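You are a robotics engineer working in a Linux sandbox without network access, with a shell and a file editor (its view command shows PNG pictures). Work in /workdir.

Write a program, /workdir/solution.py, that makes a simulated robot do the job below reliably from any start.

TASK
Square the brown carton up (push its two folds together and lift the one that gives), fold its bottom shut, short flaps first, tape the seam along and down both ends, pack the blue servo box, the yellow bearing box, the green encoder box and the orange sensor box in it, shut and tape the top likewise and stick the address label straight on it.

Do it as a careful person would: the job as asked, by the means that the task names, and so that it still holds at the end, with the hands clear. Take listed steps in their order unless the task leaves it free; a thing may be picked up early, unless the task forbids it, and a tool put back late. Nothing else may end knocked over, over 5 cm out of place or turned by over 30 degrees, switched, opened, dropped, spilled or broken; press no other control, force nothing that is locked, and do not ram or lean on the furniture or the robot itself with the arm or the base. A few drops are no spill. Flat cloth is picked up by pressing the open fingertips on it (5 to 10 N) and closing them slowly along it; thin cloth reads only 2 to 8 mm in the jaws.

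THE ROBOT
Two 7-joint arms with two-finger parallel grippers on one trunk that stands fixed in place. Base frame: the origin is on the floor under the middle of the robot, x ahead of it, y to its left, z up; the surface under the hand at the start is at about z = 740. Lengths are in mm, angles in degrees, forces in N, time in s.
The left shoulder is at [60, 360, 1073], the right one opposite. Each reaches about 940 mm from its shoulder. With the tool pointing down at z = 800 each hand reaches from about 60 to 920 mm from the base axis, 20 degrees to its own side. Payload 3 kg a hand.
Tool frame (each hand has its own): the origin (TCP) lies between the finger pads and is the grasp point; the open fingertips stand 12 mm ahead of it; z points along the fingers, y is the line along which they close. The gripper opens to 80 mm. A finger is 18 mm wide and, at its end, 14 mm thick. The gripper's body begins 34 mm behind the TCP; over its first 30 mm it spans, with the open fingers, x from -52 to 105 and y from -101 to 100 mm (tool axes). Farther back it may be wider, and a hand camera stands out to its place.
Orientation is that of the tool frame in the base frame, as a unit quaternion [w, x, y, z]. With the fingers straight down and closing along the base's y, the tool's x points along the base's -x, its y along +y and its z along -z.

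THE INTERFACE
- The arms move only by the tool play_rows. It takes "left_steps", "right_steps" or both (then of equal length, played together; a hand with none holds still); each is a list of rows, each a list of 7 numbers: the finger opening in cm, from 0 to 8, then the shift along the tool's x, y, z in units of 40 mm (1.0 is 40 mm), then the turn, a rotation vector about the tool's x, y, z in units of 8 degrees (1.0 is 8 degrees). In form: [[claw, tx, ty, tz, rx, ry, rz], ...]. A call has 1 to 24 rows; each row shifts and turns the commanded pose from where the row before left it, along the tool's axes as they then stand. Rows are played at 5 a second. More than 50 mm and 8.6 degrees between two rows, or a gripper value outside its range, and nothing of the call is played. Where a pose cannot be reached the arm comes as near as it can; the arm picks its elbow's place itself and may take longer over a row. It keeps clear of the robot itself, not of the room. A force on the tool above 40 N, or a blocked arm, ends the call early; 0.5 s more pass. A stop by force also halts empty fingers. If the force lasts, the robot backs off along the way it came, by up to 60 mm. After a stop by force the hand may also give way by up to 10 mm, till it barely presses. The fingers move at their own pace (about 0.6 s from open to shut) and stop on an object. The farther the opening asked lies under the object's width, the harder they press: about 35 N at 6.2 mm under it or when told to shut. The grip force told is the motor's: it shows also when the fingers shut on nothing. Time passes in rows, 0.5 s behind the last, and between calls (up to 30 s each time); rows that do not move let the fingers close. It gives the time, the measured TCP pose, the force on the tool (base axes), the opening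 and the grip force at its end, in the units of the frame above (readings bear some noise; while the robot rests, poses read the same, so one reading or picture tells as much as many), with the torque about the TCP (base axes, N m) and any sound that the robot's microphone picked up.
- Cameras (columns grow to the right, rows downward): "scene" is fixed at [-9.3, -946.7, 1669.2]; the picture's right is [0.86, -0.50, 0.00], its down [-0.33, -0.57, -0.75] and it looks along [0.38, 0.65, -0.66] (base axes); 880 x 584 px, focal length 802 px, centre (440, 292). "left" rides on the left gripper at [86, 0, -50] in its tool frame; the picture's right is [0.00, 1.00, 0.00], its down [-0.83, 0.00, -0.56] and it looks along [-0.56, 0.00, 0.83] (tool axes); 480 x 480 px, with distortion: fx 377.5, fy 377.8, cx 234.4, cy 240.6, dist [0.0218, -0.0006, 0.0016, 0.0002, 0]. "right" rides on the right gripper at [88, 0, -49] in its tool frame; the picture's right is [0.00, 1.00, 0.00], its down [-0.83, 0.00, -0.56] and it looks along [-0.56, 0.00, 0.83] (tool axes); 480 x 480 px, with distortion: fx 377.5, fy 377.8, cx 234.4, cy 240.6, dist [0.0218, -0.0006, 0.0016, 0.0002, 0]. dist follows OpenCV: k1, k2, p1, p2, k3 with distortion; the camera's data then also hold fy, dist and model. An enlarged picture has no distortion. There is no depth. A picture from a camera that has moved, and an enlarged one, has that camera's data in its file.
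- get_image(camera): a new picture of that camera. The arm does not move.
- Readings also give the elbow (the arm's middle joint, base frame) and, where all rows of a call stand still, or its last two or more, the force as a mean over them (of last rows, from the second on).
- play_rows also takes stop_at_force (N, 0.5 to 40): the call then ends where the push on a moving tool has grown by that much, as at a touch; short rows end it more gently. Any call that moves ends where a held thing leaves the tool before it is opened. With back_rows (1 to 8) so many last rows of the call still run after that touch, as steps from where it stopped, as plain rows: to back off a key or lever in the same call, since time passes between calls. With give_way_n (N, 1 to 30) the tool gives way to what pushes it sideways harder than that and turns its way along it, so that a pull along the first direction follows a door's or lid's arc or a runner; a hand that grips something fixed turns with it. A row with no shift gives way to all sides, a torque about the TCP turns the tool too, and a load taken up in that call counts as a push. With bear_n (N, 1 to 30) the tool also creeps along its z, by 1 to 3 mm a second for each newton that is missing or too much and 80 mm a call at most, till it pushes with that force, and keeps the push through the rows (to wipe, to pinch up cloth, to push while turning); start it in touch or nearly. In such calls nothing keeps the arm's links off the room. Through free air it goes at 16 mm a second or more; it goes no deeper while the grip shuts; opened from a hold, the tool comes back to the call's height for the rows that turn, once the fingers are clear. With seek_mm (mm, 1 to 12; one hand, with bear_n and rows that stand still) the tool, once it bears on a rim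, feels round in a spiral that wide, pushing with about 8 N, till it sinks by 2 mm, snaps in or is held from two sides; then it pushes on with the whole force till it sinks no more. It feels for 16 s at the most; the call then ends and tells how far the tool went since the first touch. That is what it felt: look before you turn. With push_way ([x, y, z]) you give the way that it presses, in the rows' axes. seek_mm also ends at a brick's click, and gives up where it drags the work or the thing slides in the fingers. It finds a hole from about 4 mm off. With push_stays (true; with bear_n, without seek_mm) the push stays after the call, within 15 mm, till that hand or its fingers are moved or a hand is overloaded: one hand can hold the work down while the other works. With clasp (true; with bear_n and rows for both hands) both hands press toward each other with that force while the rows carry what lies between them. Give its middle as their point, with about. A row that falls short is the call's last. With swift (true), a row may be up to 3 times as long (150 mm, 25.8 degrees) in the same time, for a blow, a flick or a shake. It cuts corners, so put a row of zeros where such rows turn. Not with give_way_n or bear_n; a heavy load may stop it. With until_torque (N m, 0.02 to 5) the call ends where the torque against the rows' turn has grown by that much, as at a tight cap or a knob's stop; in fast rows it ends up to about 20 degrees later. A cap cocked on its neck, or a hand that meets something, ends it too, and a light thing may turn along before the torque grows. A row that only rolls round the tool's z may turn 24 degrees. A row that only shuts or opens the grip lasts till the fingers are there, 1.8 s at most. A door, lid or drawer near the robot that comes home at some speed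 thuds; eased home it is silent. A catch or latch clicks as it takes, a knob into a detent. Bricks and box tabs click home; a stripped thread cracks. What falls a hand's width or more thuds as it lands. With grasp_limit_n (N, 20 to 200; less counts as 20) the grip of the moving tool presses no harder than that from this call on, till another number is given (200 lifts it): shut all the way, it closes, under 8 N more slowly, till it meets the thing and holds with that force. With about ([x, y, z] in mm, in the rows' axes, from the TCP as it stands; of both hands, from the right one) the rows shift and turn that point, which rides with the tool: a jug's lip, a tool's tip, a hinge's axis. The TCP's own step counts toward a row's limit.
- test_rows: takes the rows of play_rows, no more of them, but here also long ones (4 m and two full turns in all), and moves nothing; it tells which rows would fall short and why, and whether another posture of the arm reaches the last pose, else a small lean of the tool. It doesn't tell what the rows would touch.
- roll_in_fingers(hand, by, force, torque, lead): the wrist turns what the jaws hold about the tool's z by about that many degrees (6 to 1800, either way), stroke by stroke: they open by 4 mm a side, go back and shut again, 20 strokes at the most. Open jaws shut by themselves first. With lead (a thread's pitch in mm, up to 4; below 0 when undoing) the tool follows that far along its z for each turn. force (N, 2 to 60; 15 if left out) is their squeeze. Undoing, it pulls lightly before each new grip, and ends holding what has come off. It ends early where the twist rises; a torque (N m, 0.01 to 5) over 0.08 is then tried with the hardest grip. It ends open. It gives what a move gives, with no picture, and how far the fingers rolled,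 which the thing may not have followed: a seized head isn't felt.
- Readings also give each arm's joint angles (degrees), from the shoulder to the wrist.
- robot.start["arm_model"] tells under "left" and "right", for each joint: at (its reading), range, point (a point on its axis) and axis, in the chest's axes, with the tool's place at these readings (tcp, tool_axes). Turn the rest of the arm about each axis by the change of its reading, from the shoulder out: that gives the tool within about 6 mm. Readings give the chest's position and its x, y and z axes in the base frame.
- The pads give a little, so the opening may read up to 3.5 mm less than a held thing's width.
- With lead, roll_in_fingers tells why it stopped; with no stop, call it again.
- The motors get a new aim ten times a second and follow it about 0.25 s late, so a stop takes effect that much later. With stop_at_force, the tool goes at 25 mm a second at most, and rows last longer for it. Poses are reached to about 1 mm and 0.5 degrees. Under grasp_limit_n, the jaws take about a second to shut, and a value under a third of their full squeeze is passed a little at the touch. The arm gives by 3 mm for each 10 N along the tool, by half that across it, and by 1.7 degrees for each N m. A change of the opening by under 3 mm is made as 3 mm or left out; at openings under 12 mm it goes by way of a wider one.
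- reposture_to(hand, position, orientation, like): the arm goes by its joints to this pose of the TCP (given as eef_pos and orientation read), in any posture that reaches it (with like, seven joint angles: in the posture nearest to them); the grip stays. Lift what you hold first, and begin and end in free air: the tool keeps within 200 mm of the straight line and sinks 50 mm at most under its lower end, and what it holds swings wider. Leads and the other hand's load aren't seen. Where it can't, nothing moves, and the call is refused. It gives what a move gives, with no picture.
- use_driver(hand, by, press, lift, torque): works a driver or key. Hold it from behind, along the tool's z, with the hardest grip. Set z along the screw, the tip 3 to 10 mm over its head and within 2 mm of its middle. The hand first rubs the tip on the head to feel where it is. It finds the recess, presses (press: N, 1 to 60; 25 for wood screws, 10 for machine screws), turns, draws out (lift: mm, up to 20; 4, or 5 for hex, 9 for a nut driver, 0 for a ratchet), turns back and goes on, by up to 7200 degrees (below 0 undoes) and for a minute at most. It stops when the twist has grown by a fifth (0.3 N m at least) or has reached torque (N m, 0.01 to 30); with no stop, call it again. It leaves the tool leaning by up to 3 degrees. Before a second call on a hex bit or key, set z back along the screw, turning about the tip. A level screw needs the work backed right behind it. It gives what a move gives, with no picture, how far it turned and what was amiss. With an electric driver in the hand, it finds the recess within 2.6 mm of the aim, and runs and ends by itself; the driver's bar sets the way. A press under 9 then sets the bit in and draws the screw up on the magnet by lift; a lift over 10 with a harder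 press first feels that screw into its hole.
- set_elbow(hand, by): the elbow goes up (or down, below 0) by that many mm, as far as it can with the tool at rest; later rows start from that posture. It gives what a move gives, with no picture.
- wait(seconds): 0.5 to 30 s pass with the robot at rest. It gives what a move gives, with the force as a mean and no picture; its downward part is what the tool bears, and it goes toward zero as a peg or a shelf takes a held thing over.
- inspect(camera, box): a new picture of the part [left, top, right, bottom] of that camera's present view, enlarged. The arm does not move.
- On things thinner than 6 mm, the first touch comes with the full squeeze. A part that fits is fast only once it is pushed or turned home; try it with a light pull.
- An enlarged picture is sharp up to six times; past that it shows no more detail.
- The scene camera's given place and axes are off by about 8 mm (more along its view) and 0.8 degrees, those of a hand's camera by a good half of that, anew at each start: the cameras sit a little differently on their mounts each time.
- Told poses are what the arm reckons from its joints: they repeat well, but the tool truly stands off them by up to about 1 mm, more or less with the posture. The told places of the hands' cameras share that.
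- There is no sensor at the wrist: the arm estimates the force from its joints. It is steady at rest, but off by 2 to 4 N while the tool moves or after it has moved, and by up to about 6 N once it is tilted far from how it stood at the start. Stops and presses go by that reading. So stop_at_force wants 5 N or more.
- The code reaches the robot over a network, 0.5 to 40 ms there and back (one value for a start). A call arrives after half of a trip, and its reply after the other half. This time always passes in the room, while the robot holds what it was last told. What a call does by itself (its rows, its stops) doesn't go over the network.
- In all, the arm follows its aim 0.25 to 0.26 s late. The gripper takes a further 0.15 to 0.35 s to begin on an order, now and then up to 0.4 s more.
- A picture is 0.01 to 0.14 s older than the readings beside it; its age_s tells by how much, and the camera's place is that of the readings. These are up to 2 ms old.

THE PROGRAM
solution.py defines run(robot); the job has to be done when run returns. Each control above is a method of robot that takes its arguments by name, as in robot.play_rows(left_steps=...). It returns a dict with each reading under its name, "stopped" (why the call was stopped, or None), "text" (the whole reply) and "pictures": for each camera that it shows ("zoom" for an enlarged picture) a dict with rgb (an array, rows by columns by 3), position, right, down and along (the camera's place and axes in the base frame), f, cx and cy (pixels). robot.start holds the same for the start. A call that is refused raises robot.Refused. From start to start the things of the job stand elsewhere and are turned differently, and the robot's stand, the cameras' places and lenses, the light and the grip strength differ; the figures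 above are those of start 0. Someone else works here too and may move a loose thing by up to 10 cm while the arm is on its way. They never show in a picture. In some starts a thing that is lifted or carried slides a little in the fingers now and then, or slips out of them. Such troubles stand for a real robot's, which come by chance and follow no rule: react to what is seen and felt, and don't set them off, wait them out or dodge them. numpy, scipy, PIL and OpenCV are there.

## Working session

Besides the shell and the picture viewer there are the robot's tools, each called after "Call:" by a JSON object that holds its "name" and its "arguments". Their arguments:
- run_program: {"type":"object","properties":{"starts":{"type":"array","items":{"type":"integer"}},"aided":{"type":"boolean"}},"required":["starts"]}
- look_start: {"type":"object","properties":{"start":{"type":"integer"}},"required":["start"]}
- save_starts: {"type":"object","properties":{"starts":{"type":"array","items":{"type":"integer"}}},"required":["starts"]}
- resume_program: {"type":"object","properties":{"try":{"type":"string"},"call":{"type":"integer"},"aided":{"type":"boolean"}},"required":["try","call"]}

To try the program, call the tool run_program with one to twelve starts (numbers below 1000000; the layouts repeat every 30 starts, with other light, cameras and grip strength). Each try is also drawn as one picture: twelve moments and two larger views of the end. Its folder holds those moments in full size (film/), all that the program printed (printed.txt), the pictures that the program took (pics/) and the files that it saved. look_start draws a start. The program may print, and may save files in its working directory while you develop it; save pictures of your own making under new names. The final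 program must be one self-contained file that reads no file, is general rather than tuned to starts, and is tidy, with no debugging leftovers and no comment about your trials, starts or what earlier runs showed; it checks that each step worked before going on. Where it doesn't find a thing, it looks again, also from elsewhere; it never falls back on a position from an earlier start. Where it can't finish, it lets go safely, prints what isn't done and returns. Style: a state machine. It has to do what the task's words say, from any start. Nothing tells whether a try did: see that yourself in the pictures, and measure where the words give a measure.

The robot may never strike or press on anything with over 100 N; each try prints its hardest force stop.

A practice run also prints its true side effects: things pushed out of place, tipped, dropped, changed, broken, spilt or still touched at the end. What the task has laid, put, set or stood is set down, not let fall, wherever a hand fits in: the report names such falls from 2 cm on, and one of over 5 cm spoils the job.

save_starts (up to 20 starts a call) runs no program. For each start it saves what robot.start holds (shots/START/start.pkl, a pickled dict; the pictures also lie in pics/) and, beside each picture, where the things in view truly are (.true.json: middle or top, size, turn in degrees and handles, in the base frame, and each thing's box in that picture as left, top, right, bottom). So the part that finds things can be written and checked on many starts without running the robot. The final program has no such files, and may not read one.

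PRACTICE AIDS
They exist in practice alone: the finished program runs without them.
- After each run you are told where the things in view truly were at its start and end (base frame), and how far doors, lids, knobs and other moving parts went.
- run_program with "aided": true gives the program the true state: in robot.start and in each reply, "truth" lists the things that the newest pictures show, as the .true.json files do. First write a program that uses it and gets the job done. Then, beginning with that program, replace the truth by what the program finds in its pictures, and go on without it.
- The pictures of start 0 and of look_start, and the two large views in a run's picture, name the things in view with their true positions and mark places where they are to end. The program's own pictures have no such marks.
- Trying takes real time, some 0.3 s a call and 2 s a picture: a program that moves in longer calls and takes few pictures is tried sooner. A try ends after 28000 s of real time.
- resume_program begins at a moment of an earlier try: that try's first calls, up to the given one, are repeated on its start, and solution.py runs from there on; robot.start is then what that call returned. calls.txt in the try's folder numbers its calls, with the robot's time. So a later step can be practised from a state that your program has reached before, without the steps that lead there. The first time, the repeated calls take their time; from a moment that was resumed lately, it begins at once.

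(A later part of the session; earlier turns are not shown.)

Call:
{"name": "run_program", "arguments": {"starts": [156,157,158,159,160,161,162,163,164,165,166,167], "aided": false}}

```text
start 156: the program ran to its end; ended at 1287 s after 605 calls; force stops 0; side effects: none; picture: runs/103_start156/film.png
truly, at the start (base frame, mm): blue servo box middle [423.0, 151.0, 769.0], turned -94.0 degrees; brown carton inside top [347.0, -171.0, 823.0], turned -99.0 degrees; yellow bearing box middle [416.0, 56.0, 763.0], turned -94.0 degrees; green encoder box middle [338.0, 158.0, 766.0], turned -94.0 degrees; orange sensor box middle [330.0, 63.0, 767.0], turned -94.0 degrees; address label middle [529.0, 131.0, 815.0], turned -106.0 degrees; label feeder middle [573.0, 119.0, 777.0], turned -106.0 degrees; brown carton back top flap middle [456.0, -350.0, 751.0], turned to 0.0 degrees (shut 90.0, open 0.0); brown carton right top flap middle [448.0, -379.0, 745.0], turned to -0.0 degrees (shut 90.0, open 0.0); brown carton front top flap middle [481.0, -192.0, 742.0], turned to 0.0 degrees (shut 90.0, open 0.0); carton leaflet middle [770.0, -219.0, 873.0], turned -83.0 degrees; brown carton left top flap middle [482.0, -162.0, 748.0], turned to 0.0 degrees (shut 90.0, open 0.0); brown carton back wall middle [366.0, -336.0, 751.0], turned to 178.0 degrees (shut 90.0, open 0.0); brown carton right wall middle [361.0, -366.0, 745.0], turned to 2.0 degrees (shut 90.0, open 0.0); brown carton left wall middle [396.0, -148.0, 748.0], turned to 2.0 degrees (shut 90.0, open 0.0); red tape gun middle [437.0, -563.0, 769.0], turned 21.0 degrees
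truly, at the end (base frame, mm): brown carton middle [385.0, -134.0, 792.0], turned 38.0 degrees; address label middle [470.0, -239.0, 845.0], turned 129.0 degrees; red tape gun middle [437.0, -561.0, 769.0], turned 21.0 degrees; brown carton left top flap middle [380.0, -241.0, 838.0], turned to 91.5 degrees (shut 90.0, open 0.0); brown carton back top flap middle [464.0, -228.0, 843.0], turned to 90.2 degrees (shut 90.0, open 0.0); brown carton left wall middle [349.0, -267.0, 792.0], turned to 88.5 degrees (shut 90.0, open 0.0); brown carton back wall middle [489.0, -260.0, 792.0], turned to 91.5 degrees (shut 90.0, open 0.0)
truly, parts that move: brown carton back top flap turns from 90 (shut) to 0 (open) degrees: 0 at the start, -94.2 to 90.4 on the way, 90.2 at the end; brown carton right top flap turns from 90 (shut) to 0 (open) degrees: -0 at the start, -0 to 154.1 on the way, 91.6 at the end; brown carton front top flap turns from 90 (shut) to 0 (open) degrees: 0 at the start, -93.6 to 90.4 on the way, 90.3 at the end; brown carton left top flap turns from 90 (shut) to 0 (open) degrees: 0 at the start, 0 to 153.7 on the way, 91.5 at the end; brown carton back wall turns from 90 (shut) to 0 (open) degrees: 178 at the start, 45 to 178 on the way, 91.5 at the end; brown carton right wall turns from 90 (shut) to 0 (open) degrees: 2 at the start, 2 to 135 on the way, 88.5 at the end; brown carton left wall turns from 90 (shut) to 0 (open) degrees: 2 at the start, 2 to 135 on the way, 88.5 at the end; brown carton right bottom flap turns from 90 (shut) to 0 (open) degrees: -0 at the start, -0 to 154.9 on the way, 89.7 at the end
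pick_box: stopped in row 4 (right hand): the held thing left the tool; the commanded pose is now the measured one
The carton is packed, taped and labelled.

start 157: the program ran to its end; ended at 1233 s after 566 calls; force stops 0; side effects: none; picture: runs/103_start157/film.png
truly, at the start (base frame, mm): blue servo box middle [447.0, 189.0, 769.0], turned -89.0 degrees; brown carton inside top [364.0, -157.0, 823.0], turned -97.0 degrees; yellow bearing box middle [449.0, 94.0, 763.0], turned -89.0 degrees; green encoder box middle [361.0, 187.0, 766.0], turned -89.0 degrees; orange sensor box middle [363.0, 92.0, 767.0], turned -89.0 degrees; address label middle [568.0, 114.0, 815.0], turned -68.0 degrees; label feeder middle [610.0, 131.0, 777.0], turned -68.0 degrees; brown carton back top flap middle [480.0, -332.0, 751.0], turned to 0.0 degrees (shut 90.0, open 0.0); brown carton right top flap middle [473.0, -362.0, 745.0], turned to -0.0 degrees (shut 90.0, open 0.0); carton leaflet middle [737.0, -201.0, 873.0], turned -96.0 degrees; picking board middle [400.0, 143.0, 744.0], turned -89.0 degrees; brown carton back wall middle [389.0, -321.0, 751.0], turned to 178.0 degrees (shut 90.0, open 0.0); red tape gun middle [439.0, -541.0, 769.0], turned 16.0 degrees; brown carton right wall middle [386.0, -352.0, 745.0], turned to 2.0 degrees (shut 90.0, open 0.0); brown carton front top flap middle [499.0, -174.0, 742.0], turned to 0.0 degrees (shut 90.0, open 0.0); brown carton left top flap middle [499.0, -143.0, 748.0], turned to 0.0 degrees (shut 90.0, open 0.0)
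truly, at the end (base frame, mm): brown carton middle [390.0, -132.0, 792.0], turned 41.0 degrees; address label middle [482.0, -236.0, 845.0], turned 131.0 degrees; red tape gun middle [441.0, -543.0, 769.0], turned 16.0 degrees; green hose plug middle [406.0, 492.0, 756.0], turned 0.0 degrees; blue hose plug middle [365.0, 492.0, 756.0], turned 0.0 degrees; red hose plug middle [447.0, 492.0, 756.0], turned 0.0 degrees; yellow hose plug middle [324.0, 492.0, 756.0], turned 0.0 degrees; brown carton left top flap middle [389.0, -240.0, 838.0], turned to 91.0 degrees (shut 90.0, open 0.0); brown carton back top flap middle [471.0, -225.0, 843.0], turned to 90.2 degrees (shut 90.0, open 0.0); hose board middle [380.0, 720.0, 744.0], turned -90.0 degrees; brown carton left wall middle [359.0, -267.0, 792.0], turned to 89.6 degrees (shut 90.0, open 0.0); brown carton back wall middle [497.0, -256.0, 792.0], turned to 90.4 degrees (shut 90.0, open 0.0); air test panel middle [563.0, 720.0, 761.0], turned -90.0 degrees
truly, parts that move: brown carton back top flap turns from 90 (shut) to 0 (open) degrees: 0 at the start, -94.3 to 90.3 on the way, 90.2 at the end; brown carton right top flap turns from 90 (shut) to 0 (open) degrees: -0 at the start, -0.3 to 152.2 on the way, 90.5 at the end; brown carton back wall turns from 90 (shut) to 0 (open) degrees: 178 at the start, 45 to 178 on the way, 90.4 at the end; brown carton right wall turns from 90 (shut) to 0 (open) degrees: 2 at the start, 2 to 135 on the way, 89.6 at the end; brown carton front top flap turns from 90 (shut) to 0 (open) degrees: 0 at the start, -94 to 90.4 on the way, 90.3 at the end; brown carton left top flap turns from 90 (shut) to 0 (open) degrees: 0 at the start, 0 to 153 on the way, 91 at the end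; brown carton left wall turns from 90 (shut) to 0 (open) degrees: 2 at the start, 2 to 135 on the way, 89.6 at the end; brown carton left bottom flap turns from 90 (shut) to 0 (open) degrees: 0 at the start, 0 to 152.3 on the way, 89.7 at the end
The carton is packed, taped and labelled.

start 158: the program ran to its end; ended at 1210 s after 566 calls; force stops 0; side effects: none; picture: runs/103_start158/film.png
truly, at the start (base frame, mm): blue servo box middle [415.0, 177.0, 769.0], turned -86.0 degrees; brown carton inside top [369.0, -138.0, 823.0], turned -84.0 degrees; yellow bearing box middle [422.0, 82.0, 763.0], turned -86.0 degrees; green encoder box middle [329.0, 170.0, 766.0], turned -86.0 degrees; orange sensor box middle [336.0, 76.0, 767.0], turned -86.0 degrees; address label middle [547.0, 119.0, 815.0], turned -107.0 degrees; label feeder middle [590.0, 105.0, 777.0], turned -107.0 degrees; brown carton back top flap middle [522.0, -282.0, 751.0], turned to 0.0 degrees (shut 90.0, open 0.0); carton leaflet middle [757.0, -229.0, 873.0], turned -80.0 degrees; brown carton right top flap middle [521.0, -313.0, 745.0], turned to -0.0 degrees (shut 90.0, open 0.0); brown carton back wall middle [431.0, -292.0, 751.0], turned to 178.0 degrees (shut 90.0, open 0.0); brown carton front top flap middle [505.0, -123.0, 742.0], turned to 0.0 degrees (shut 90.0, open 0.0); brown carton left top flap middle [497.0, -94.0, 748.0], turned to 0.0 degrees (shut 90.0, open 0.0); brown carton right wall middle [434.0, -322.0, 745.0], turned to 2.0 degrees (shut 90.0, open 0.0); brown carton left wall middle [410.0, -103.0, 748.0], turned to 2.0 degrees (shut 90.0, open 0.0); brown carton back bottom flap middle [340.0, -302.0, 751.0], turned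 to 0.0 degrees (shut 90.0, open 0.0)
truly, at the end (base frame, mm): brown carton middle [386.0, -137.0, 792.0], turned 39.0 degrees; address label middle [471.0, -241.0, 845.0], turned 130.0 degrees; red tape gun middle [443.0, -552.0, 769.0], turned 13.0 degrees; green hose plug middle [406.0, 492.0, 756.0], turned 0.0 degrees; blue hose plug middle [365.0, 492.0, 756.0], turned 0.0 degrees; red hose plug middle [447.0, 492.0, 756.0], turned 0.0 degrees; yellow hose plug middle [324.0, 492.0, 756.0], turned 0.0 degrees; brown carton left top flap middle [382.0, -244.0, 835.0], turned to 95.5 degrees (shut 90.0, open 0.0); brown carton back top flap middle [465.0, -231.0, 843.0], turned to 90.3 degrees (shut 90.0, open 0.0); hose board middle [380.0, 720.0, 744.0], turned -90.0 degrees; brown carton left wall middle [351.0, -270.0, 792.0], turned to 89.0 degrees (shut 90.0, open 0.0); brown carton back wall middle [490.0, -263.0, 792.0], turned to 91.0 degrees (shut 90.0, open 0.0); air test panel middle [563.0, 720.0, 761.0], turned -90.0 degrees; brown carton front top flap middle [411.0, -169.0, 843.0], turned to 90.5 degrees (shut 90.0, open 0.0)
truly, parts that move: brown carton back top flap turns from 90 (shut) to 0 (open) degrees: 0 at the start, -94.1 to 90.5 on the way, 90.3 at the end; brown carton right top flap turns from 90 (shut) to 0 (open) degrees: -0 at the start, -0 to 156.5 on the way, 93.1 at the end; brown carton back wall turns from 90 (shut) to 0 (open) degrees: 178 at the start, 45 to 178 on the way, 91 at the end; brown carton front top flap turns from 90 (shut) to 0 (open) degrees: 0 at the start, -94.8 to 90.6 on the way, 90.5 at the end; brown carton left top flap turns from 90 (shut) to 0 (open) degrees: 0 at the start, 0 to 160.4 on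 the way, 95.5 at the end; brown carton right wall turns from 90 (shut) to 0 (open) degrees: 2 at the start, 2 to 135 on the way, 89 at the end; brown carton left wall turns from 90 (shut) to 0 (open) degrees: 2 at the start, 2 to 135 on the way, 89 at the end; brown carton back bottom flap turns from 90 (shut) to 0 (open) degrees: 0 at the start, -0.2 to 90.4 on the way, 90 at the end
The carton is packed, taped and labelled.

start 159: the program ran to its end; ended at 1595 s after 757 calls; force stops 0; side effects: none; picture: runs/103_start159/film.png
truly, at the start (base frame, mm): brown carton middle [441.0, -121.0, 742.0], turned -85.0 degrees; blue servo box middle [441.0, 183.0, 769.0], turned -86.0 degrees; brown carton inside top [397.0, -125.0, 823.0], turned -85.0 degrees; yellow bearing box middle [448.0, 88.0, 763.0], turned -86.0 degrees; green encoder box middle [355.0, 176.0, 766.0], turned -86.0 degrees; orange sensor box middle [362.0, 81.0, 767.0], turned -86.0 degrees; address label middle [558.0, 125.0, 815.0], turned -76.0 degrees; brown carton back wall middle [455.0, -280.0, 751.0], turned to 178.0 degrees (shut 90.0, open 0.0); brown carton back top flap middle [546.0, -272.0, 751.0], turned to 0.0 degrees (shut 90.0, open 0.0); label feeder middle [602.0, 136.0, 777.0], turned -76.0 degrees; brown carton front top flap middle [532.0, -113.0, 742.0], turned to 0.0 degrees (shut 90.0, open 0.0); brown carton left wall middle [438.0, -91.0, 748.0], turned to 2.0 degrees (shut 90.0, open 0.0); brown carton left top flap middle [525.0, -83.0, 748.0], turned to 0.0 degrees (shut 90.0, open 0.0); brown carton back bottom flap middle [364.0, -288.0, 751.0], turned to 0.0 degrees (shut 90.0, open 0.0); carton leaflet middle [721.0, -183.0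, 873.0], turned -98.0 degrees; brown carton front bottom flap middle [350.0, -129.0, 742.0], turned to 0.0 degrees (shut 90.0, open 0.0)
truly, at the end (base frame, mm): brown carton middle [387.0, -135.0, 792.0], turned 39.0 degrees; address label middle [477.0, -238.0, 845.0], turned 130.0 degrees; red tape gun middle [445.0, -533.0, 769.0], turned 13.0 degrees; brown carton left top flap middle [384.0, -242.0, 837.0], turned to 92.6 degrees (shut 90.0, open 0.0); brown carton back top flap middle [466.0, -228.0, 843.0], turned to 90.3 degrees (shut 90.0, open 0.0); brown carton left wall middle [353.0, -268.0, 792.0], turned to 89.2 degrees (shut 90.0, open 0.0); brown carton back wall middle [492.0, -260.0, 792.0], turned to 90.8 degrees (shut 90.0, open 0.0)
truly, parts that move: brown carton back wall turns from 90 (shut) to 0 (open) degrees: 178 at the start, 45 to 178 on the way, 90.8 at the end; brown carton back top flap turns from 90 (shut) to 0 (open) degrees: 0 at the start, -94.2 to 90.4 on the way, 90.3 at the end; brown carton front top flap turns from 90 (shut) to 0 (open) degrees: 0 at the start, -94.1 to 90.4 on the way, 90.4 at the end; brown carton left wall turns from 90 (shut) to 0 (open) degrees: 2 at the start, 2 to 135 on the way, 89.2 at the end; brown carton left top flap turns from 90 (shut) to 0 (open) degrees: 0 at the start, 0 to 155.8 on the way, 92.6 at the end; brown carton back bottom flap turns from 90 (shut) to 0 (open) degrees: 0 at the start, -0.2 to 90.3 on the way, 90 at the end; brown carton front bottom flap turns from 90 (shut) to 0 (open) degrees: 0 at the start, 0 to 90.4 on the way, 90 at the end; brown carton left bottom flap turns from 90 (shut) to 0 (open) degrees: 0 at the start, 0 to 150.6 on the way, 89.7 at the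 end
pick_box: stopped in row 4 (right hand): the held thing left the tool; the commanded pose is now the measured one
tape: the gun has slid in the fingers
take_gun: stopped in row 7 (right hand): the held thing left the tool; the commanded pose is now the measured one
tape: the gun has slid in the fingers
tape: the gun has slid in the fingers
The carton is packed, taped and labelled.

start 160: the program ran to its end; ended at 1321 s after 593 calls; force stops 0; side effects: none; picture: runs/103_start160/film.png
truly, at the start (base frame, mm): brown carton middle [483.0, -123.0, 742.0], turned -90.0 degrees; blue servo box middle [441.0, 177.0, 769.0], turned -103.0 degrees; brown carton inside top [438.0, -123.0, 823.0], turned -90.0 degrees; yellow bearing box middle [419.0, 85.0, 763.0], turned -103.0 degrees; green encoder box middle [357.0, 197.0, 766.0], turned -103.0 degrees; orange sensor box middle [336.0, 104.0, 767.0], turned -103.0 degrees; address label middle [536.0, 146.0, 815.0], turned -93.0 degrees; label feeder middle [581.0, 144.0, 777.0], turned -93.0 degrees; brown carton left wall middle [483.0, -93.0, 748.0], turned to 2.0 degrees (shut 90.0, open 0.0); brown carton back wall middle [483.0, -283.0, 751.0], turned to 178.0 degrees (shut 90.0, open 0.0); brown carton left top flap middle [570.0, -93.0, 748.0], turned to 0.0 degrees (shut 90.0, open 0.0); brown carton front top flap middle [574.0, -123.0, 742.0], turned to 0.0 degrees (shut 90.0, open 0.0); brown carton left bottom flap middle [395.0, -93.0, 748.0], turned to 0.0 degrees (shut 90.0, open 0.0); brown carton front bottom flap middle [392.0, -123.0, 742.0], turned to 0.0 degrees (shut 90.0, open 0.0); brown carton back top flap middle [575.0, -283.0, 751.0], turned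 to 0.0 degrees (shut 90.0, open 0.0); picking board middle [384.0, 144.0, 744.0], turned -103.0 degrees
truly, at the end (base frame, mm): brown carton middle [381.0, -147.0, 871.0], turned -140.0 degrees; blue servo box middle [441.0, 177.0, 769.0], turned -103.0 degrees; yellow bearing box middle [419.0, 85.0, 763.0], turned -103.0 degrees; green encoder box middle [357.0, 197.0, 766.0], turned -103.0 degrees; orange sensor box middle [336.0, 104.0, 767.0], turned -103.0 degrees; address label middle [536.0, 146.0, 815.0], turned -93.0 degrees; brown carton back bottom flap middle [459.0, -252.0, 946.0], turned to 53.3 degrees (shut 90.0, open 0.0); brown carton right bottom flap middle [376.0, -258.0, 917.0], turned to 91.4 degrees (shut 90.0, open 0.0); brown carton back wall middle [480.0, -277.0, 871.0], turned to 92.4 degrees (shut 90.0, open 0.0); brown carton right wall middle [344.0, -283.0, 871.0], turned to 87.6 degrees (shut 90.0, open 0.0); red tape gun middle [433.0, -563.0, 769.0], turned 19.0 degrees; green hose plug middle [406.0, 492.0, 756.0], turned 0.0 degrees; blue hose plug middle [365.0, 492.0, 756.0], turned 0.0 degrees; red hose plug middle [447.0, 492.0, 756.0], turned 0.0 degrees; yellow hose plug middle [324.0, 492.0, 756.0], turned 0.0 degrees; brown carton front bottom flap middle [401.0, -172.0, 946.0], turned to 53.3 degrees (shut 90.0, open 0.0)
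truly, parts that move: brown carton left wall turns from 90 (shut) to 0 (open) degrees: 2 at the start, 2 to 135 on the way, 87.6 at the end; brown carton back wall turns from 90 (shut) to 0 (open) degrees: 178 at the start, 45 to 178 on the way, 92.4 at the end; brown carton left top flap turns from 90 (shut) to 0 (open) degrees: 0 at the start, 0 to 0 on the way, -0 at the end; brown carton front top flap turns from 90 (shut) to 0 (open) degrees: 0 at the start, 0 to 1.6 on the way, 1.6 at the end; brown carton left bottom flap turns from 90 (shut) to 0 (open) degrees: 0 at the start, 0 to 150.6 on the way, 90 at the end; brown carton front bottom flap turns from 90 (shut) to 0 (open) degrees: 0 at the start, 0 to 90.3 on the way, 53.3 at the end; brown carton back top flap turns from 90 (shut) to 0 (open) degrees: 0 at the start, 0 to 2.6 on the way, 1 at the end; brown carton back bottom flap turns from 90 (shut) to 0 (open) degrees: 0 at the start, -0.4 to 90.3 on the way, 53.3 at the end
tape: the gun has slid in the fingers
tape: the gun has slid in the fingers
tape: the gun has slid in the fingers
tape: the gun has slid in the fingers
tape: the gun has slid in the fingers
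tape: the gun has slid in the fingers
tape: the gun has slid in the fingers
tape: the gun has slid in the fingers
tape: the gun has slid in the fingers
tape: the gun has slid in the fingers
tape: the gun has slid in the fingers
tape: the gun has slid in the fingers
Gave up at 'look_for_gun'. Not done: shutting and taping the bottom, packing the green box, packing the blue box, packing the orange box, packing the yellow box, shutting and taping the top, the label.

start 161: the program ran to its end; ended at 1297 s after 600 calls; force stops 0; side effects: none; picture: runs/103_start161/film.png
truly, at the start (base frame, mm): blue servo box middle [438.0, 195.0, 769.0], turned -99.0 degrees; brown carton inside top [338.0, -120.0, 823.0], turned -76.0 degrees; yellow bearing box middle [423.0, 101.0, 763.0], turned -99.0 degrees; green encoder box middle [353.0, 209.0, 766.0], turned -99.0 degrees; orange sensor box middle [338.0, 115.0, 767.0], turned -99.0 degrees; address label middle [572.0, 121.0, 815.0], turned -105.0 degrees; carton leaflet middle [771.0, -209.0, 873.0], turned -94.0 degrees; brown carton back top flap middle [508.0, -243.0, 751.0], turned to 0.0 degrees (shut 90.0, open 0.0); brown carton right top flap middle [511.0, -273.0, 745.0], turned to -0.0 degrees (shut 90.0, open 0.0); label feeder middle [616.0, 109.0, 777.0], turned -105.0 degrees; brown carton back wall middle [419.0, -265.0, 751.0], turned to 178.0 degrees (shut 90.0, open 0.0); brown carton right wall middle [426.0, -294.0, 745.0], turned to 2.0 degrees (shut 90.0, open 0.0); brown carton front top flap middle [470.0, -88.0, 742.0], turned to 0.0 degrees (shut 90.0, open 0.0); brown carton left top flap middle [459.0, -59.0, 748.0], turned to 0.0 degrees (shut 90.0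, open 0.0); red tape gun middle [462.0, -492.0, 769.0], turned -5.0 degrees; brown carton back bottom flap middle [330.0, -286.0, 751.0], turned to 0.0 degrees (shut 90.0, open 0.0)
truly, at the end (base frame, mm): brown carton middle [378.0, -141.0, 871.0], turned -144.0 degrees; blue servo box middle [438.0, 195.0, 769.0], turned -99.0 degrees; yellow bearing box middle [423.0, 101.0, 763.0], turned -99.0 degrees; green encoder box middle [353.0, 209.0, 766.0], turned -99.0 degrees; orange sensor box middle [338.0, 115.0, 767.0], turned -99.0 degrees; address label middle [572.0, 121.0, 815.0], turned -105.0 degrees; brown carton back bottom flap middle [450.0, -251.0, 946.0], turned to 53.3 degrees (shut 90.0, open 0.0); brown carton right bottom flap middle [367.0, -253.0, 918.0], turned to 90.0 degrees (shut 90.0, open 0.0); brown carton back wall middle [469.0, -277.0, 871.0], turned to 92.4 degrees (shut 90.0, open 0.0); red tape gun middle [462.0, -497.0, 769.0], turned -5.0 degrees; brown carton right wall middle [333.0, -275.0, 871.0], turned to 87.6 degrees (shut 90.0, open 0.0); green hose plug middle [406.0, 492.0, 756.0], turned 0.0 degrees; blue hose plug middle [365.0, 492.0, 756.0], turned 0.0 degrees; red hose plug middle [447.0, 492.0, 756.0], turned 0.0 degrees; yellow hose plug middle [324.0, 492.0, 756.0], turned 0.0 degrees; brown carton front bottom flap middle [397.0, -168.0, 946.0], turned to 53.3 degrees (shut 90.0, open 0.0)
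truly, parts that move: brown carton back top flap turns from 90 (shut) to 0 (open) degrees: 0 at the start, -0.1 to 2 on the way, 0.5 at the end; brown carton right top flap turns from 90 (shut) to 0 (open) degrees: -0 at the start, -0 to -0 on the way, 0 at the end; brown carton back wall turns from 90 (shut) to 0 (open) degrees: 178 at the start, 45 to 178 on the way, 92.4 at the end; brown carton right wall turns from 90 (shut) to 0 (open) degrees: 2 at the start, 2 to 135 on the way, 87.6 at the end; brown carton front top flap turns from 90 (shut) to 0 (open) degrees: 0 at the start, 0 to 1.6 on the way, 1.6 at the end; brown carton left top flap turns from 90 (shut) to 0 (open) degrees: 0 at the start, 0 to 0 on the way, -0 at the end; brown carton back bottom flap turns from 90 (shut) to 0 (open) degrees: 0 at the start, 0 to 90.3 on the way, 53.3 at the end; brown carton right bottom flap turns from 90 (shut) to 0 (open) degrees: -0 at the start, -0 to 151.3 on the way, 90 at the end
tape: the gun has slid in the fingers
tape: the gun has slid in the fingers
tape: the gun has slid in the fingers
tape: the gun has slid in the fingers
tape: the gun has slid in the fingers
tape: the gun has slid in the fingers
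tape: the gun has slid in the fingers
tape: the gun has slid in the fingers
tape: the gun has slid in the fingers
tape: the gun has slid in the fingers
return_gun: stopped in row 10 (right hand): the held thing left the tool; the commanded pose is now the measured one
take_gun: stopped in row 8 (right hand): the held thing left the tool; the commanded pose is now the measured one
Gave up at 'look_for_gun'. Not done: shutting and taping the bottom, packing the green box, packing the blue box, packing the orange box, packing the yellow box, shutting and taping the top, the label.

start 162: the program ran to its end; ended at 1246 s after 567 calls; force stops 0; side effects: none; picture: runs/103_start162/film.png
truly, at the start (base frame, mm): brown carton middle [432.0, -144.0, 742.0], turned -109.0 degrees; blue servo box middle [423.0, 155.0, 769.0], turned -88.0 degrees; brown carton inside top [389.0, -130.0, 823.0], turned -109.0 degrees; yellow bearing box middle [427.0, 60.0, 763.0], turned -88.0 degrees; green encoder box middle [337.0, 152.0, 766.0], turned -88.0 degrees; orange sensor box middle [341.0, 57.0, 767.0], turned -88.0 degrees; address label middle [540.0, 128.0, 815.0], turned -80.0 degrees; brown carton front top flap middle [518.0, -174.0, 742.0], turned to 0.0 degrees (shut 90.0, open 0.0); brown carton back top flap middle [466.0, -325.0, 751.0], turned to 0.0 degrees (shut 90.0, open 0.0); brown carton left top flap middle [524.0, -144.0, 748.0], turned to 0.0 degrees (shut 90.0, open 0.0); brown carton back wall middle [380.0, -295.0, 751.0], turned to 178.0 degrees (shut 90.0, open 0.0); brown carton left wall middle [441.0, -116.0, 748.0], turned to 2.0 degrees (shut 90.0, open 0.0); label feeder middle [585.0, 136.0, 777.0], turned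 -80.0 degrees; carton leaflet middle [741.0, -187.0, 873.0], turned -88.0 degrees; brown carton front bottom flap middle [345.0, -115.0, 742.0], turned to 0.0 degrees (shut 90.0, open 0.0); brown carton left bottom flap middle [359.0, -87.0, 748.0], turned to 0.0 degrees (shut 90.0, open 0.0)
truly, at the end (base frame, mm): brown carton middle [389.0, -131.0, 792.0], turned 39.0 degrees; address label middle [477.0, -235.0, 845.0], turned 129.0 degrees; red tape gun middle [446.0, -518.0, 769.0], turned 0.0 degrees; brown carton left top flap middle [386.0, -238.0, 839.0], turned to 90.0 degrees (shut 90.0, open 0.0); brown carton back top flap middle [468.0, -225.0, 843.0], turned to 90.1 degrees (shut 90.0, open 0.0); brown carton left wall middle [354.0, -264.0, 792.0], turned to 88.8 degrees (shut 90.0, open 0.0); brown carton back wall middle [494.0, -257.0, 792.0], turned to 91.2 degrees (shut 90.0, open 0.0)
truly, parts that move: brown carton front top flap turns from 90 (shut) to 0 (open) degrees: 0 at the start, -93.2 to 90.3 on the way, 90.3 at the end; brown carton back top flap turns from 90 (shut) to 0 (open) degrees: 0 at the start, -93.8 to 90.3 on the way, 90.1 at the end; brown carton left top flap turns from 90 (shut) to 0 (open) degrees: 0 at the start, 0 to 150.7 on the way, 90 at the end; brown carton back wall turns from 90 (shut) to 0 (open) degrees: 178 at the start, 45 to 178 on the way, 91.2 at the end; brown carton left wall turns from 90 (shut) to 0 (open) degrees: 2 at the start, 2 to 135 on the way, 88.8 at the end; brown carton front bottom flap turns from 90 (shut) to 0 (open) degrees: 0 at the start, 0 to 90.3 on the way, 90 at the end; brown carton left bottom flap turns from 90 (shut) to 0 (open) degrees: 0 at the start, 0 to 147.9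 on the way, 89.7 at the end; brown carton back bottom flap turns from 90 (shut) to 0 (open) degrees: 0 at the start, 0 to 90.3 on the way, 90 at the end
The carton is packed, taped and labelled.

start 163: the program ran to its end; ended at 1199 s after 566 calls; force stops 0; side effects: none; picture: runs/103_start163/film.png
truly, at the start (base frame, mm): blue servo box middle [438.0, 183.0, 769.0], turned -97.0 degrees; brown carton inside top [352.0, -102.0, 823.0], turned -82.0 degrees; yellow bearing box middle [427.0, 89.0, 763.0], turned -97.0 degrees; green encoder box middle [353.0, 193.0, 766.0], turned -97.0 degrees; orange sensor box middle [342.0, 99.0, 767.0], turned -97.0 degrees; address label middle [545.0, 112.0, 815.0], turned -73.0 degrees; carton leaflet middle [725.0, -206.0, 873.0], turned -74.0 degrees; brown carton back top flap middle [508.0, -242.0, 751.0], turned to 0.0 degrees (shut 90.0, open 0.0); label feeder middle [589.0, 125.0, 777.0], turned -73.0 degrees; brown carton right top flap middle [508.0, -273.0, 745.0], turned to -0.0 degrees (shut 90.0, open 0.0); brown carton back wall middle [417.0, -254.0, 751.0], turned to 178.0 degrees (shut 90.0, open 0.0); brown carton front top flap middle [487.0, -84.0, 742.0], turned to 0.0 degrees (shut 90.0, open 0.0); brown carton right wall middle [421.0, -284.0, 745.0], turned to 2.0 degrees (shut 90.0, open 0.0); brown carton left top flap middle [479.0, -54.0, 748.0], turned to 0.0 degrees (shut 90.0, open 0.0); brown carton left wall middle [392.0, -66.0, 748.0], turned to 2.0 degrees (shut 90.0, open 0.0); brown carton back bottom flap middle [327.0, -266.0, 751.0], turned to 0.0 degrees (shut 90.0, open 0.0)
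truly, at the end (base frame, mm): brown carton middle [389.0, -132.0, 792.0], turned 40.0 degrees; address label middle [481.0, -234.0, 845.0], turned 131.0 degrees; red tape gun middle [428.0, -536.0, 769.0], turned 0.0 degrees; green hose plug middle [406.0, 492.0, 756.0], turned 0.0 degrees; blue hose plug middle [365.0, 492.0, 756.0], turned 0.0 degrees; red hose plug middle [447.0, 492.0, 756.0], turned 0.0 degrees; yellow hose plug middle [324.0, 492.0, 756.0], turned 0.0 degrees; brown carton left top flap middle [388.0, -239.0, 839.0], turned to 90.0 degrees (shut 90.0, open 0.0); hose board middle [380.0, 720.0, 744.0], turned -90.0 degrees; brown carton back top flap middle [470.0, -224.0, 843.0], turned to 90.1 degrees (shut 90.0, open 0.0); brown carton left wall middle [358.0, -266.0, 792.0], turned to 89.2 degrees (shut 90.0, open 0.0); brown carton back wall middle [497.0, -255.0, 792.0], turned to 90.8 degrees (shut 90.0, open 0.0); air test panel middle [563.0, 720.0, 761.0], turned -90.0 degrees
truly, parts that move: brown carton back top flap turns from 90 (shut) to 0 (open) degrees: 0 at the start, -93.5 to 90.3 on the way, 90.1 at the end; brown carton right top flap turns from 90 (shut) to 0 (open) degrees: -0 at the start, -0.4 to 149.7 on the way, 90 at the end; brown carton back wall turns from 90 (shut) to 0 (open) degrees: 178 at the start, 45 to 178 on the way, 90.8 at the end; brown carton front top flap turns from 90 (shut) to 0 (open) degrees: 0 at the start, -93.7 to 90.3 on the way, 90.3 at the end; brown carton right wall turns from 90 (shut) to 0 (open) degrees: 2 at the start, 2 to 135 on the way, 89.2 at the end; brown carton left top flap turns from 90 (shut) to 0 (open) degrees: 0 at the start, 0 to 150.6 on the way, 90 at the end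; brown carton left wall turns from 90 (shut) to 0 (open) degrees: 2 at the start, 2 to 135 on the way, 89.2 at the end; brown carton back bottom flap turns from 90 (shut) to 0 (open) degrees: 0 at the start, 0 to 90.3 on the way, 90 at the end
The carton is packed, taped and labelled.

start 164: the program ran to its end; ended at 1220 s after 567 calls; force stops 0; side effects: none; picture: runs/103_start164/film.png
truly, at the start (base frame, mm): blue servo box middle [449.0, 181.0, 769.0], turned -95.0 degrees; brown carton inside top [422.0, -86.0, 823.0], turned -104.0 degrees; yellow bearing box middle [441.0, 86.0, 763.0], turned -95.0 degrees; green encoder box middle [363.0, 188.0, 766.0], turned -95.0 degrees; orange sensor box middle [355.0, 93.0, 767.0], turned -95.0 degrees; address label middle [574.0, 120.0, 815.0], turned -77.0 degrees; carton leaflet middle [758.0, -180.0, 873.0], turned -88.0 degrees; brown carton back top flap middle [517.0, -273.0, 751.0], turned to 0.0 degrees (shut 90.0, open 0.0); brown carton right top flap middle [506.0, -302.0, 745.0], turned to -0.0 degrees (shut 90.0, open 0.0); brown carton front top flap middle [554.0, -118.0, 742.0], turned to 0.0 degrees (shut 90.0, open 0.0); label feeder middle [619.0, 130.0, 777.0], turned -77.0 degrees; brown carton left top flap middle [558.0, -88.0, 748.0], turned to 0.0 degrees (shut 90.0, open 0.0); brown carton back wall middle [428.0, -252.0, 751.0], turned to 178.0 degrees (shut 90.0, open 0.0); brown carton right wall middle [421.0, -281.0, 745.0], turned to 2.0 degrees (shut 90.0, open 0.0); picking board middle [397.0, 140.0, 744.0], turned -95.0 degrees; brown carton left wall middle [473.0, -67.0, 748.0], turned to 2.0 degrees (shut 90.0, open 0.0)
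truly, at the end (base frame, mm): brown carton middle [394.0, -130.0, 792.0], turned 40.0 degrees; address label middle [484.0, -231.0, 845.0], turned 131.0 degrees; red tape gun middle [460.0, -540.0, 769.0], turned -27.0 degrees; green hose plug middle [406.0, 492.0, 756.0], turned 0.0 degrees; blue hose plug middle [365.0, 492.0, 756.0], turned 0.0 degrees; yellow hose plug middle [324.0, 492.0, 756.0], turned 0.0 degrees; brown carton left top flap middle [393.0, -237.0, 838.0], turned to 91.9 degrees (shut 90.0, open 0.0); hose board middle [380.0, 720.0, 744.0], turned -90.0 degrees; brown carton back top flap middle [475.0, -222.0, 843.0], turned to 90.2 degrees (shut 90.0, open 0.0); brown carton left wall middle [362.0, -264.0, 792.0], turned to 89.3 degrees (shut 90.0, open 0.0); brown carton back wall middle [501.0, -253.0, 792.0], turned to 90.7 degrees (shut 90.0, open 0.0); air test panel middle [563.0, 720.0, 761.0], turned -90.0 degrees
truly, parts that move: brown carton back top flap turns from 90 (shut) to 0 (open) degrees: 0 at the start, -93.4 to 90.3 on the way, 90.2 at the end; brown carton right top flap turns from 90 (shut) to 0 (open) degrees: -0 at the start, -0 to 148.9 on the way, 90.7 at the end; brown carton front top flap turns from 90 (shut) to 0 (open) degrees: 0 at the start, -93.4 to 90.4 on the way, 90.3 at the end; brown carton left top flap turns from 90 (shut) to 0 (open) degrees: 0 at the start, 0 to 154.7 on the way, 91.9 at the end; brown carton back wall turns from 90 (shut) to 0 (open) degrees: 178 at the start, 45 to 178 on the way, 90.7 at the end; brown carton right wall turns from 90 (shut) to 0 (open) degrees: 2 at the start, 2 to 135 on the way, 89.3 at the end; brown carton left wall turns from 90 (shut) to 0 (open)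 degrees: 2 at the start, 2 to 135 on the way, 89.3 at the end; brown carton left bottom flap turns from 90 (shut) to 0 (open) degrees: 0 at the start, 0 to 150.1 on the way, 89.7 at the end
The carton is packed, taped and labelled.

start 165: the program ran to its end; ended at 1219 s after 566 calls; force stops 0; side effects: none; picture: runs/103_start165/film.png
truly, at the start (base frame, mm): brown carton middle [430.0, -119.0, 742.0], turned -90.0 degrees; blue servo box middle [444.0, 180.0, 769.0], turned -89.0 degrees; brown carton inside top [385.0, -119.0, 823.0], turned -90.0 degrees; yellow bearing box middle [444.0, 85.0, 763.0], turned -89.0 degrees; green encoder box middle [358.0, 179.0, 766.0], turned -89.0 degrees; orange sensor box middle [358.0, 84.0, 767.0], turned -89.0 degrees; address label middle [539.0, 134.0, 815.0], turned -79.0 degrees; label feeder middle [584.0, 143.0, 777.0], turned -79.0 degrees; carton leaflet middle [743.0, -173.0, 873.0], turned -73.0 degrees; picking board middle [396.0, 135.0, 744.0], turned -89.0 degrees; brown carton back top flap middle [521.0, -279.0, 751.0], turned to 0.0 degrees (shut 90.0, open 0.0); brown carton back wall middle [429.0, -279.0, 751.0], turned to 178.0 degrees (shut 90.0, open 0.0); brown carton front top flap middle [521.0, -119.0, 742.0], turned to 0.0 degrees (shut 90.0, open 0.0); brown carton left top flap middle [517.0, -89.0, 748.0], turned to 0.0 degrees (shut 90.0, open 0.0); red tape gun middle [461.0, -525.0, 769.0], turned -13.0 degrees; brown carton back bottom flap middle [338.0, -279.0, 751.0], turned to 0.0 degrees (shut 90.0, open 0.0)
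truly, at the end (base frame, mm): brown carton middle [391.0, -132.0, 792.0], turned 40.0 degrees; address label middle [478.0, -232.0, 845.0], turned 130.0 degrees; red tape gun middle [461.0, -524.0, 769.0], turned -13.0 degrees; green hose plug middle [406.0, 492.0, 756.0], turned 0.0 degrees; red hose plug middle [447.0, 492.0, 756.0], turned 0.0 degrees; brown carton left top flap middle [389.0, -239.0, 837.0], turned to 93.1 degrees (shut 90.0, open 0.0); brown carton back top flap middle [471.0, -225.0, 843.0], turned to 90.2 degrees (shut 90.0, open 0.0); hose board middle [380.0, 720.0, 744.0], turned -90.0 degrees; brown carton left wall middle [358.0, -265.0, 792.0], turned to 88.8 degrees (shut 90.0, open 0.0); brown carton back wall middle [497.0, -256.0, 792.0], turned to 91.2 degrees (shut 90.0, open 0.0); air test panel middle [563.0, 720.0, 761.0], turned -90.0 degrees
truly, parts that move: brown carton back top flap turns from 90 (shut) to 0 (open) degrees: 0 at the start, -93.8 to 90.4 on the way, 90.2 at the end; brown carton back wall turns from 90 (shut) to 0 (open) degrees: 178 at the start, 45 to 178 on the way, 91.2 at the end; brown carton front top flap turns from 90 (shut) to 0 (open) degrees: 0 at the start, -93.9 to 90.4 on the way, 90.4 at the end; brown carton left top flap turns from 90 (shut) to 0 (open) degrees: 0 at the start, 0 to 156.5 on the way, 93.1 at the end; brown carton back bottom flap turns from 90 (shut) to 0 (open) degrees: 0 at the start, -0.2 to 90.3 on the way, 90 at the end; brown carton left wall turns from 90 (shut) to 0 (open) degrees: 2 at the start, 2 to 135 on the way, 88.8 at the end; brown carton left bottom flap turns from 90 (shut) to 0 (open) degrees: 0 at the start, 0 to 150 on the way, 89.7 at the end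; brown carton front bottom flap turns from 90 (shut) to 0 (open) degrees: 0 at the start, 0 to 90.4 on the way, 90 at the end
The carton is packed, taped and labelled.

start 166: the program ran to its end; ended at 1659 s after 978 calls; force stops 0; side effects: sp label is still touched; picture: runs/103_start166/film.png
truly, at the start (base frame, mm): blue servo box middle [424.0, 152.0, 769.0], turned -91.0 degrees; brown carton inside top [392.0, -145.0, 823.0], turned -98.0 degrees; yellow bearing box middle [423.0, 57.0, 763.0], turned -91.0 degrees; green encoder box middle [338.0, 153.0, 766.0], turned -91.0 degrees; orange sensor box middle [337.0, 58.0, 767.0], turned -91.0 degrees; address label middle [521.0, 73.0, 815.0], turned -80.0 degrees; label feeder middle [566.0, 81.0, 777.0], turned -80.0 degrees; brown carton back top flap middle [503.0, -323.0, 751.0], turned to 0.0 degrees (shut 90.0, open 0.0); carton leaflet middle [780.0, -199.0, 873.0], turned -97.0 degrees; brown carton right top flap middle [495.0, -352.0, 745.0], turned to -0.0 degrees (shut 90.0, open 0.0); brown carton front top flap middle [526.0, -165.0, 742.0], turned to 0.0 degrees (shut 90.0, open 0.0); brown carton back wall middle [413.0, -310.0, 751.0], turned to 178.0 degrees (shut 90.0, open 0.0); brown carton left top flap middle [527.0, -135.0, 748.0], turned to 0.0 degrees (shut 90.0, open 0.0); brown carton right wall middle [409.0, -340.0, 745.0], turned to 2.0 degrees (shut 90.0, open 0.0); brown carton left wall middle [440.0, -122.0, 748.0], turned to 2.0 degrees (shut 90.0, open 0.0); picking board middle [376.0, 107.0, 744.0], turned -91.0 degrees
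truly, at the end (base frame, mm): brown carton middle [386.0, -134.0, 792.0], turned 40.0 degrees; address label middle [439.0, -475.0, 1074.0], turned 90.0 degrees; red tape gun middle [464.0, -548.0, 769.0], turned 15.0 degrees; green hose plug middle [406.0, 492.0, 756.0], turned 0.0 degrees; blue hose plug middle [365.0, 492.0, 756.0], turned 0.0 degrees; red hose plug middle [447.0, 492.0, 756.0], turned 0.0 degrees; yellow hose plug middle [324.0, 492.0, 756.0], turned 0.0 degrees; brown carton left top flap middle [384.0, -242.0, 838.0], turned to 91.3 degrees (shut 90.0, open 0.0); brown carton back top flap middle [465.0, -228.0, 843.0], turned to 90.2 degrees (shut 90.0, open 0.0); hose board middle [380.0, 720.0, 744.0], turned -90.0 degrees; brown carton left wall middle [352.0, -268.0, 792.0], turned to 89.5 degrees (shut 90.0, open 0.0); brown carton back wall middle [491.0, -259.0, 792.0], turned to 90.5 degrees (shut 90.0, open 0.0); air test panel middle [563.0, 720.0, 761.0], turned -90.0 degrees
truly, parts that move: brown carton back top flap turns from 90 (shut) to 0 (open) degrees: 0 at the start, -94.2 to 90.3 on the way, 90.2 at the end; brown carton right top flap turns from 90 (shut) to 0 (open) degrees: -0 at the start, -0.2 to 152.1 on the way, 90.3 at the end; brown carton front top flap turns from 90 (shut) to 0 (open) degrees: 0 at the start, -93.4 to 90.4 on the way, 90.3 at the end; brown carton back wall turns from 90 (shut) to 0 (open) degrees: 178 at the start, 45 to 178 on the way, 90.5 at the end; brown carton left top flap turns from 90 (shut) to 0 (open) degrees: 0 at the start, 0 to 153.8 on the way, 91.3 at the end; brown carton right wall turns from 90 (shut) to 0 (open) degrees: 2 at the start, 2 to 135 on the way, 89.5 at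 the end; brown carton left wall turns from 90 (shut) to 0 (open) degrees: 2 at the start, 2 to 135 on the way, 89.5 at the end; brown carton left bottom flap turns from 90 (shut) to 0 (open) degrees: 0 at the start, 0 to 150.6 on the way, 89.7 at the end
take_label: the label is not to be seen
take_label: the label is not to be seen
take_label: the label is not to be seen
take_label: the label is not to be seen
take_label: the label is not to be seen
take_label: the label is not to be seen
take_label: the label is not to be seen
take_label: the label is not to be seen
take_label: the label is not to be seen
take_label: the label is not to be seen
take_label: the label is not to be seen
Gave up at 'check_label'. Not done: the label.

start 167: the program ran to its end; ended at 1347 s after 617 calls; force stops 0; side effects: none; picture: runs/103_start167/film.png
truly, at the start (base frame, mm): blue servo box middle [438.0, 165.0, 769.0], turned -103.0 degrees; brown carton inside top [361.0, -139.0, 823.0], turned -88.0 degrees; yellow bearing box middle [417.0, 73.0, 763.0], turned -103.0 degrees; green encoder box middle [354.0, 184.0, 766.0], turned -103.0 degrees; orange sensor box middle [333.0, 91.0, 767.0], turned -103.0 degrees; address label middle [568.0, 90.0, 815.0], turned -83.0 degrees; label feeder middle [613.0, 95.0, 777.0], turned -83.0 degrees; brown carton back top flap middle [502.0, -294.0, 751.0], turned to 0.0 degrees (shut 90.0, open 0.0); brown carton right top flap middle [499.0, -324.0, 745.0], turned to -0.0 degrees (shut 90.0, open 0.0); carton leaflet middle [768.0, -201.0, 873.0], turned -89.0 degrees; brown carton back wall middle [411.0, -297.0, 751.0], turned to 178.0 degrees (shut 90.0, open 0.0); brown carton right wall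 middle [412.0, -327.0, 745.0], turned to 2.0 degrees (shut 90.0, open 0.0); red tape gun middle [434.0, -544.0, 769.0], turned 17.0 degrees; brown carton front top flap middle [496.0, -134.0, 742.0], turned to 0.0 degrees (shut 90.0, open 0.0); brown carton right bottom flap middle [324.0, -330.0, 745.0], turned to -0.0 degrees (shut 90.0, open 0.0); picking board middle [381.0, 132.0, 744.0], turned -103.0 degrees
truly, at the end (base frame, mm): brown carton middle [381.0, -141.0, 871.0], turned -141.0 degrees; blue servo box middle [438.0, 165.0, 769.0], turned -103.0 degrees; brown carton inside top [433.0, -205.0, 916.0], turned -141.0 degrees; yellow bearing box middle [417.0, 73.0, 763.0], turned -103.0 degrees; green encoder box middle [354.0, 184.0, 766.0], turned -103.0 degrees; orange sensor box middle [333.0, 91.0, 767.0], turned -103.0 degrees; address label middle [568.0, 90.0, 815.0], turned -83.0 degrees; brown carton back bottom flap middle [459.0, -247.0, 946.0], turned to 53.3 degrees (shut 90.0, open 0.0); brown carton right bottom flap middle [376.0, -253.0, 918.0], turned to 90.1 degrees (shut 90.0, open 0.0); red tape gun middle [435.0, -545.0, 769.0], turned 17.0 degrees; brown carton back wall middle [479.0, -273.0, 871.0], turned to 92.4 degrees (shut 90.0, open 0.0); brown carton right wall middle [343.0, -277.0, 871.0], turned to 87.6 degrees (shut 90.0, open 0.0); green hose plug middle [406.0, 492.0, 756.0], turned 0.0 degrees; blue hose plug middle [365.0, 492.0, 756.0], turned 0.0 degrees; red hose plug middle [447.0, 492.0, 756.0], turned 0.0 degrees; brown carton front bottom flap middle [402.0, -167.0, 946.0], turned to 53.3 degrees (shut 90.0, open 0.0)
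truly, parts that move: brown carton back top flap turns from 90 (shut) to 0 (open) degrees: 0 at the start, -0.5 to 2.3 on the way, 1.2 at the end; brown carton right top flap turns from 90 (shut) to 0 (open) degrees: -0 at the start, -0 to -0 on the way, 0 at the end; brown carton back wall turns from 90 (shut) to 0 (open) degrees: 178 at the start, 45 to 178 on the way, 92.4 at the end; brown carton right wall turns from 90 (shut) to 0 (open) degrees: 2 at the start, 2 to 135 on the way, 87.6 at the end; brown carton front top flap turns from 90 (shut) to 0 (open) degrees: 0 at the start, -0.2 to 1.5 on the way, 1.3 at the end; brown carton right bottom flap turns from 90 (shut) to 0 (open) degrees: -0 at the start, -0 to 151.8 on the way, 90.1 at the end; brown carton back bottom flap turns from 90 (shut) to 0 (open) degrees: 0 at the start, -0.2 to 90.3 on the way, 53.3 at the end; brown carton left top flap turns from 90 (shut) to 0 (open) degrees: 0 at the start, 0 to 0 on the way, -0 at the end
tape: the gun has slid in the fingers
tape: the gun has slid in the fingers
tape: the gun has slid in the fingers
tape: the gun has slid in the fingers
tape: the gun has slid in the fingers
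tape: the gun has slid in the fingers
tape: the gun has slid in the fingers
tape: the gun has slid in the fingers
tape: the gun has slid in the fingers
tape: the gun has slid in the fingers
tape: the gun has slid in the fingers
tape: the gun has slid in the fingers
Gave up at 'look_for_gun'. Not done: shutting and taping the bottom, packing the green box, packing the blue box, packing the orange box, packing the yellow box, shutting and taping the top, the label.
```

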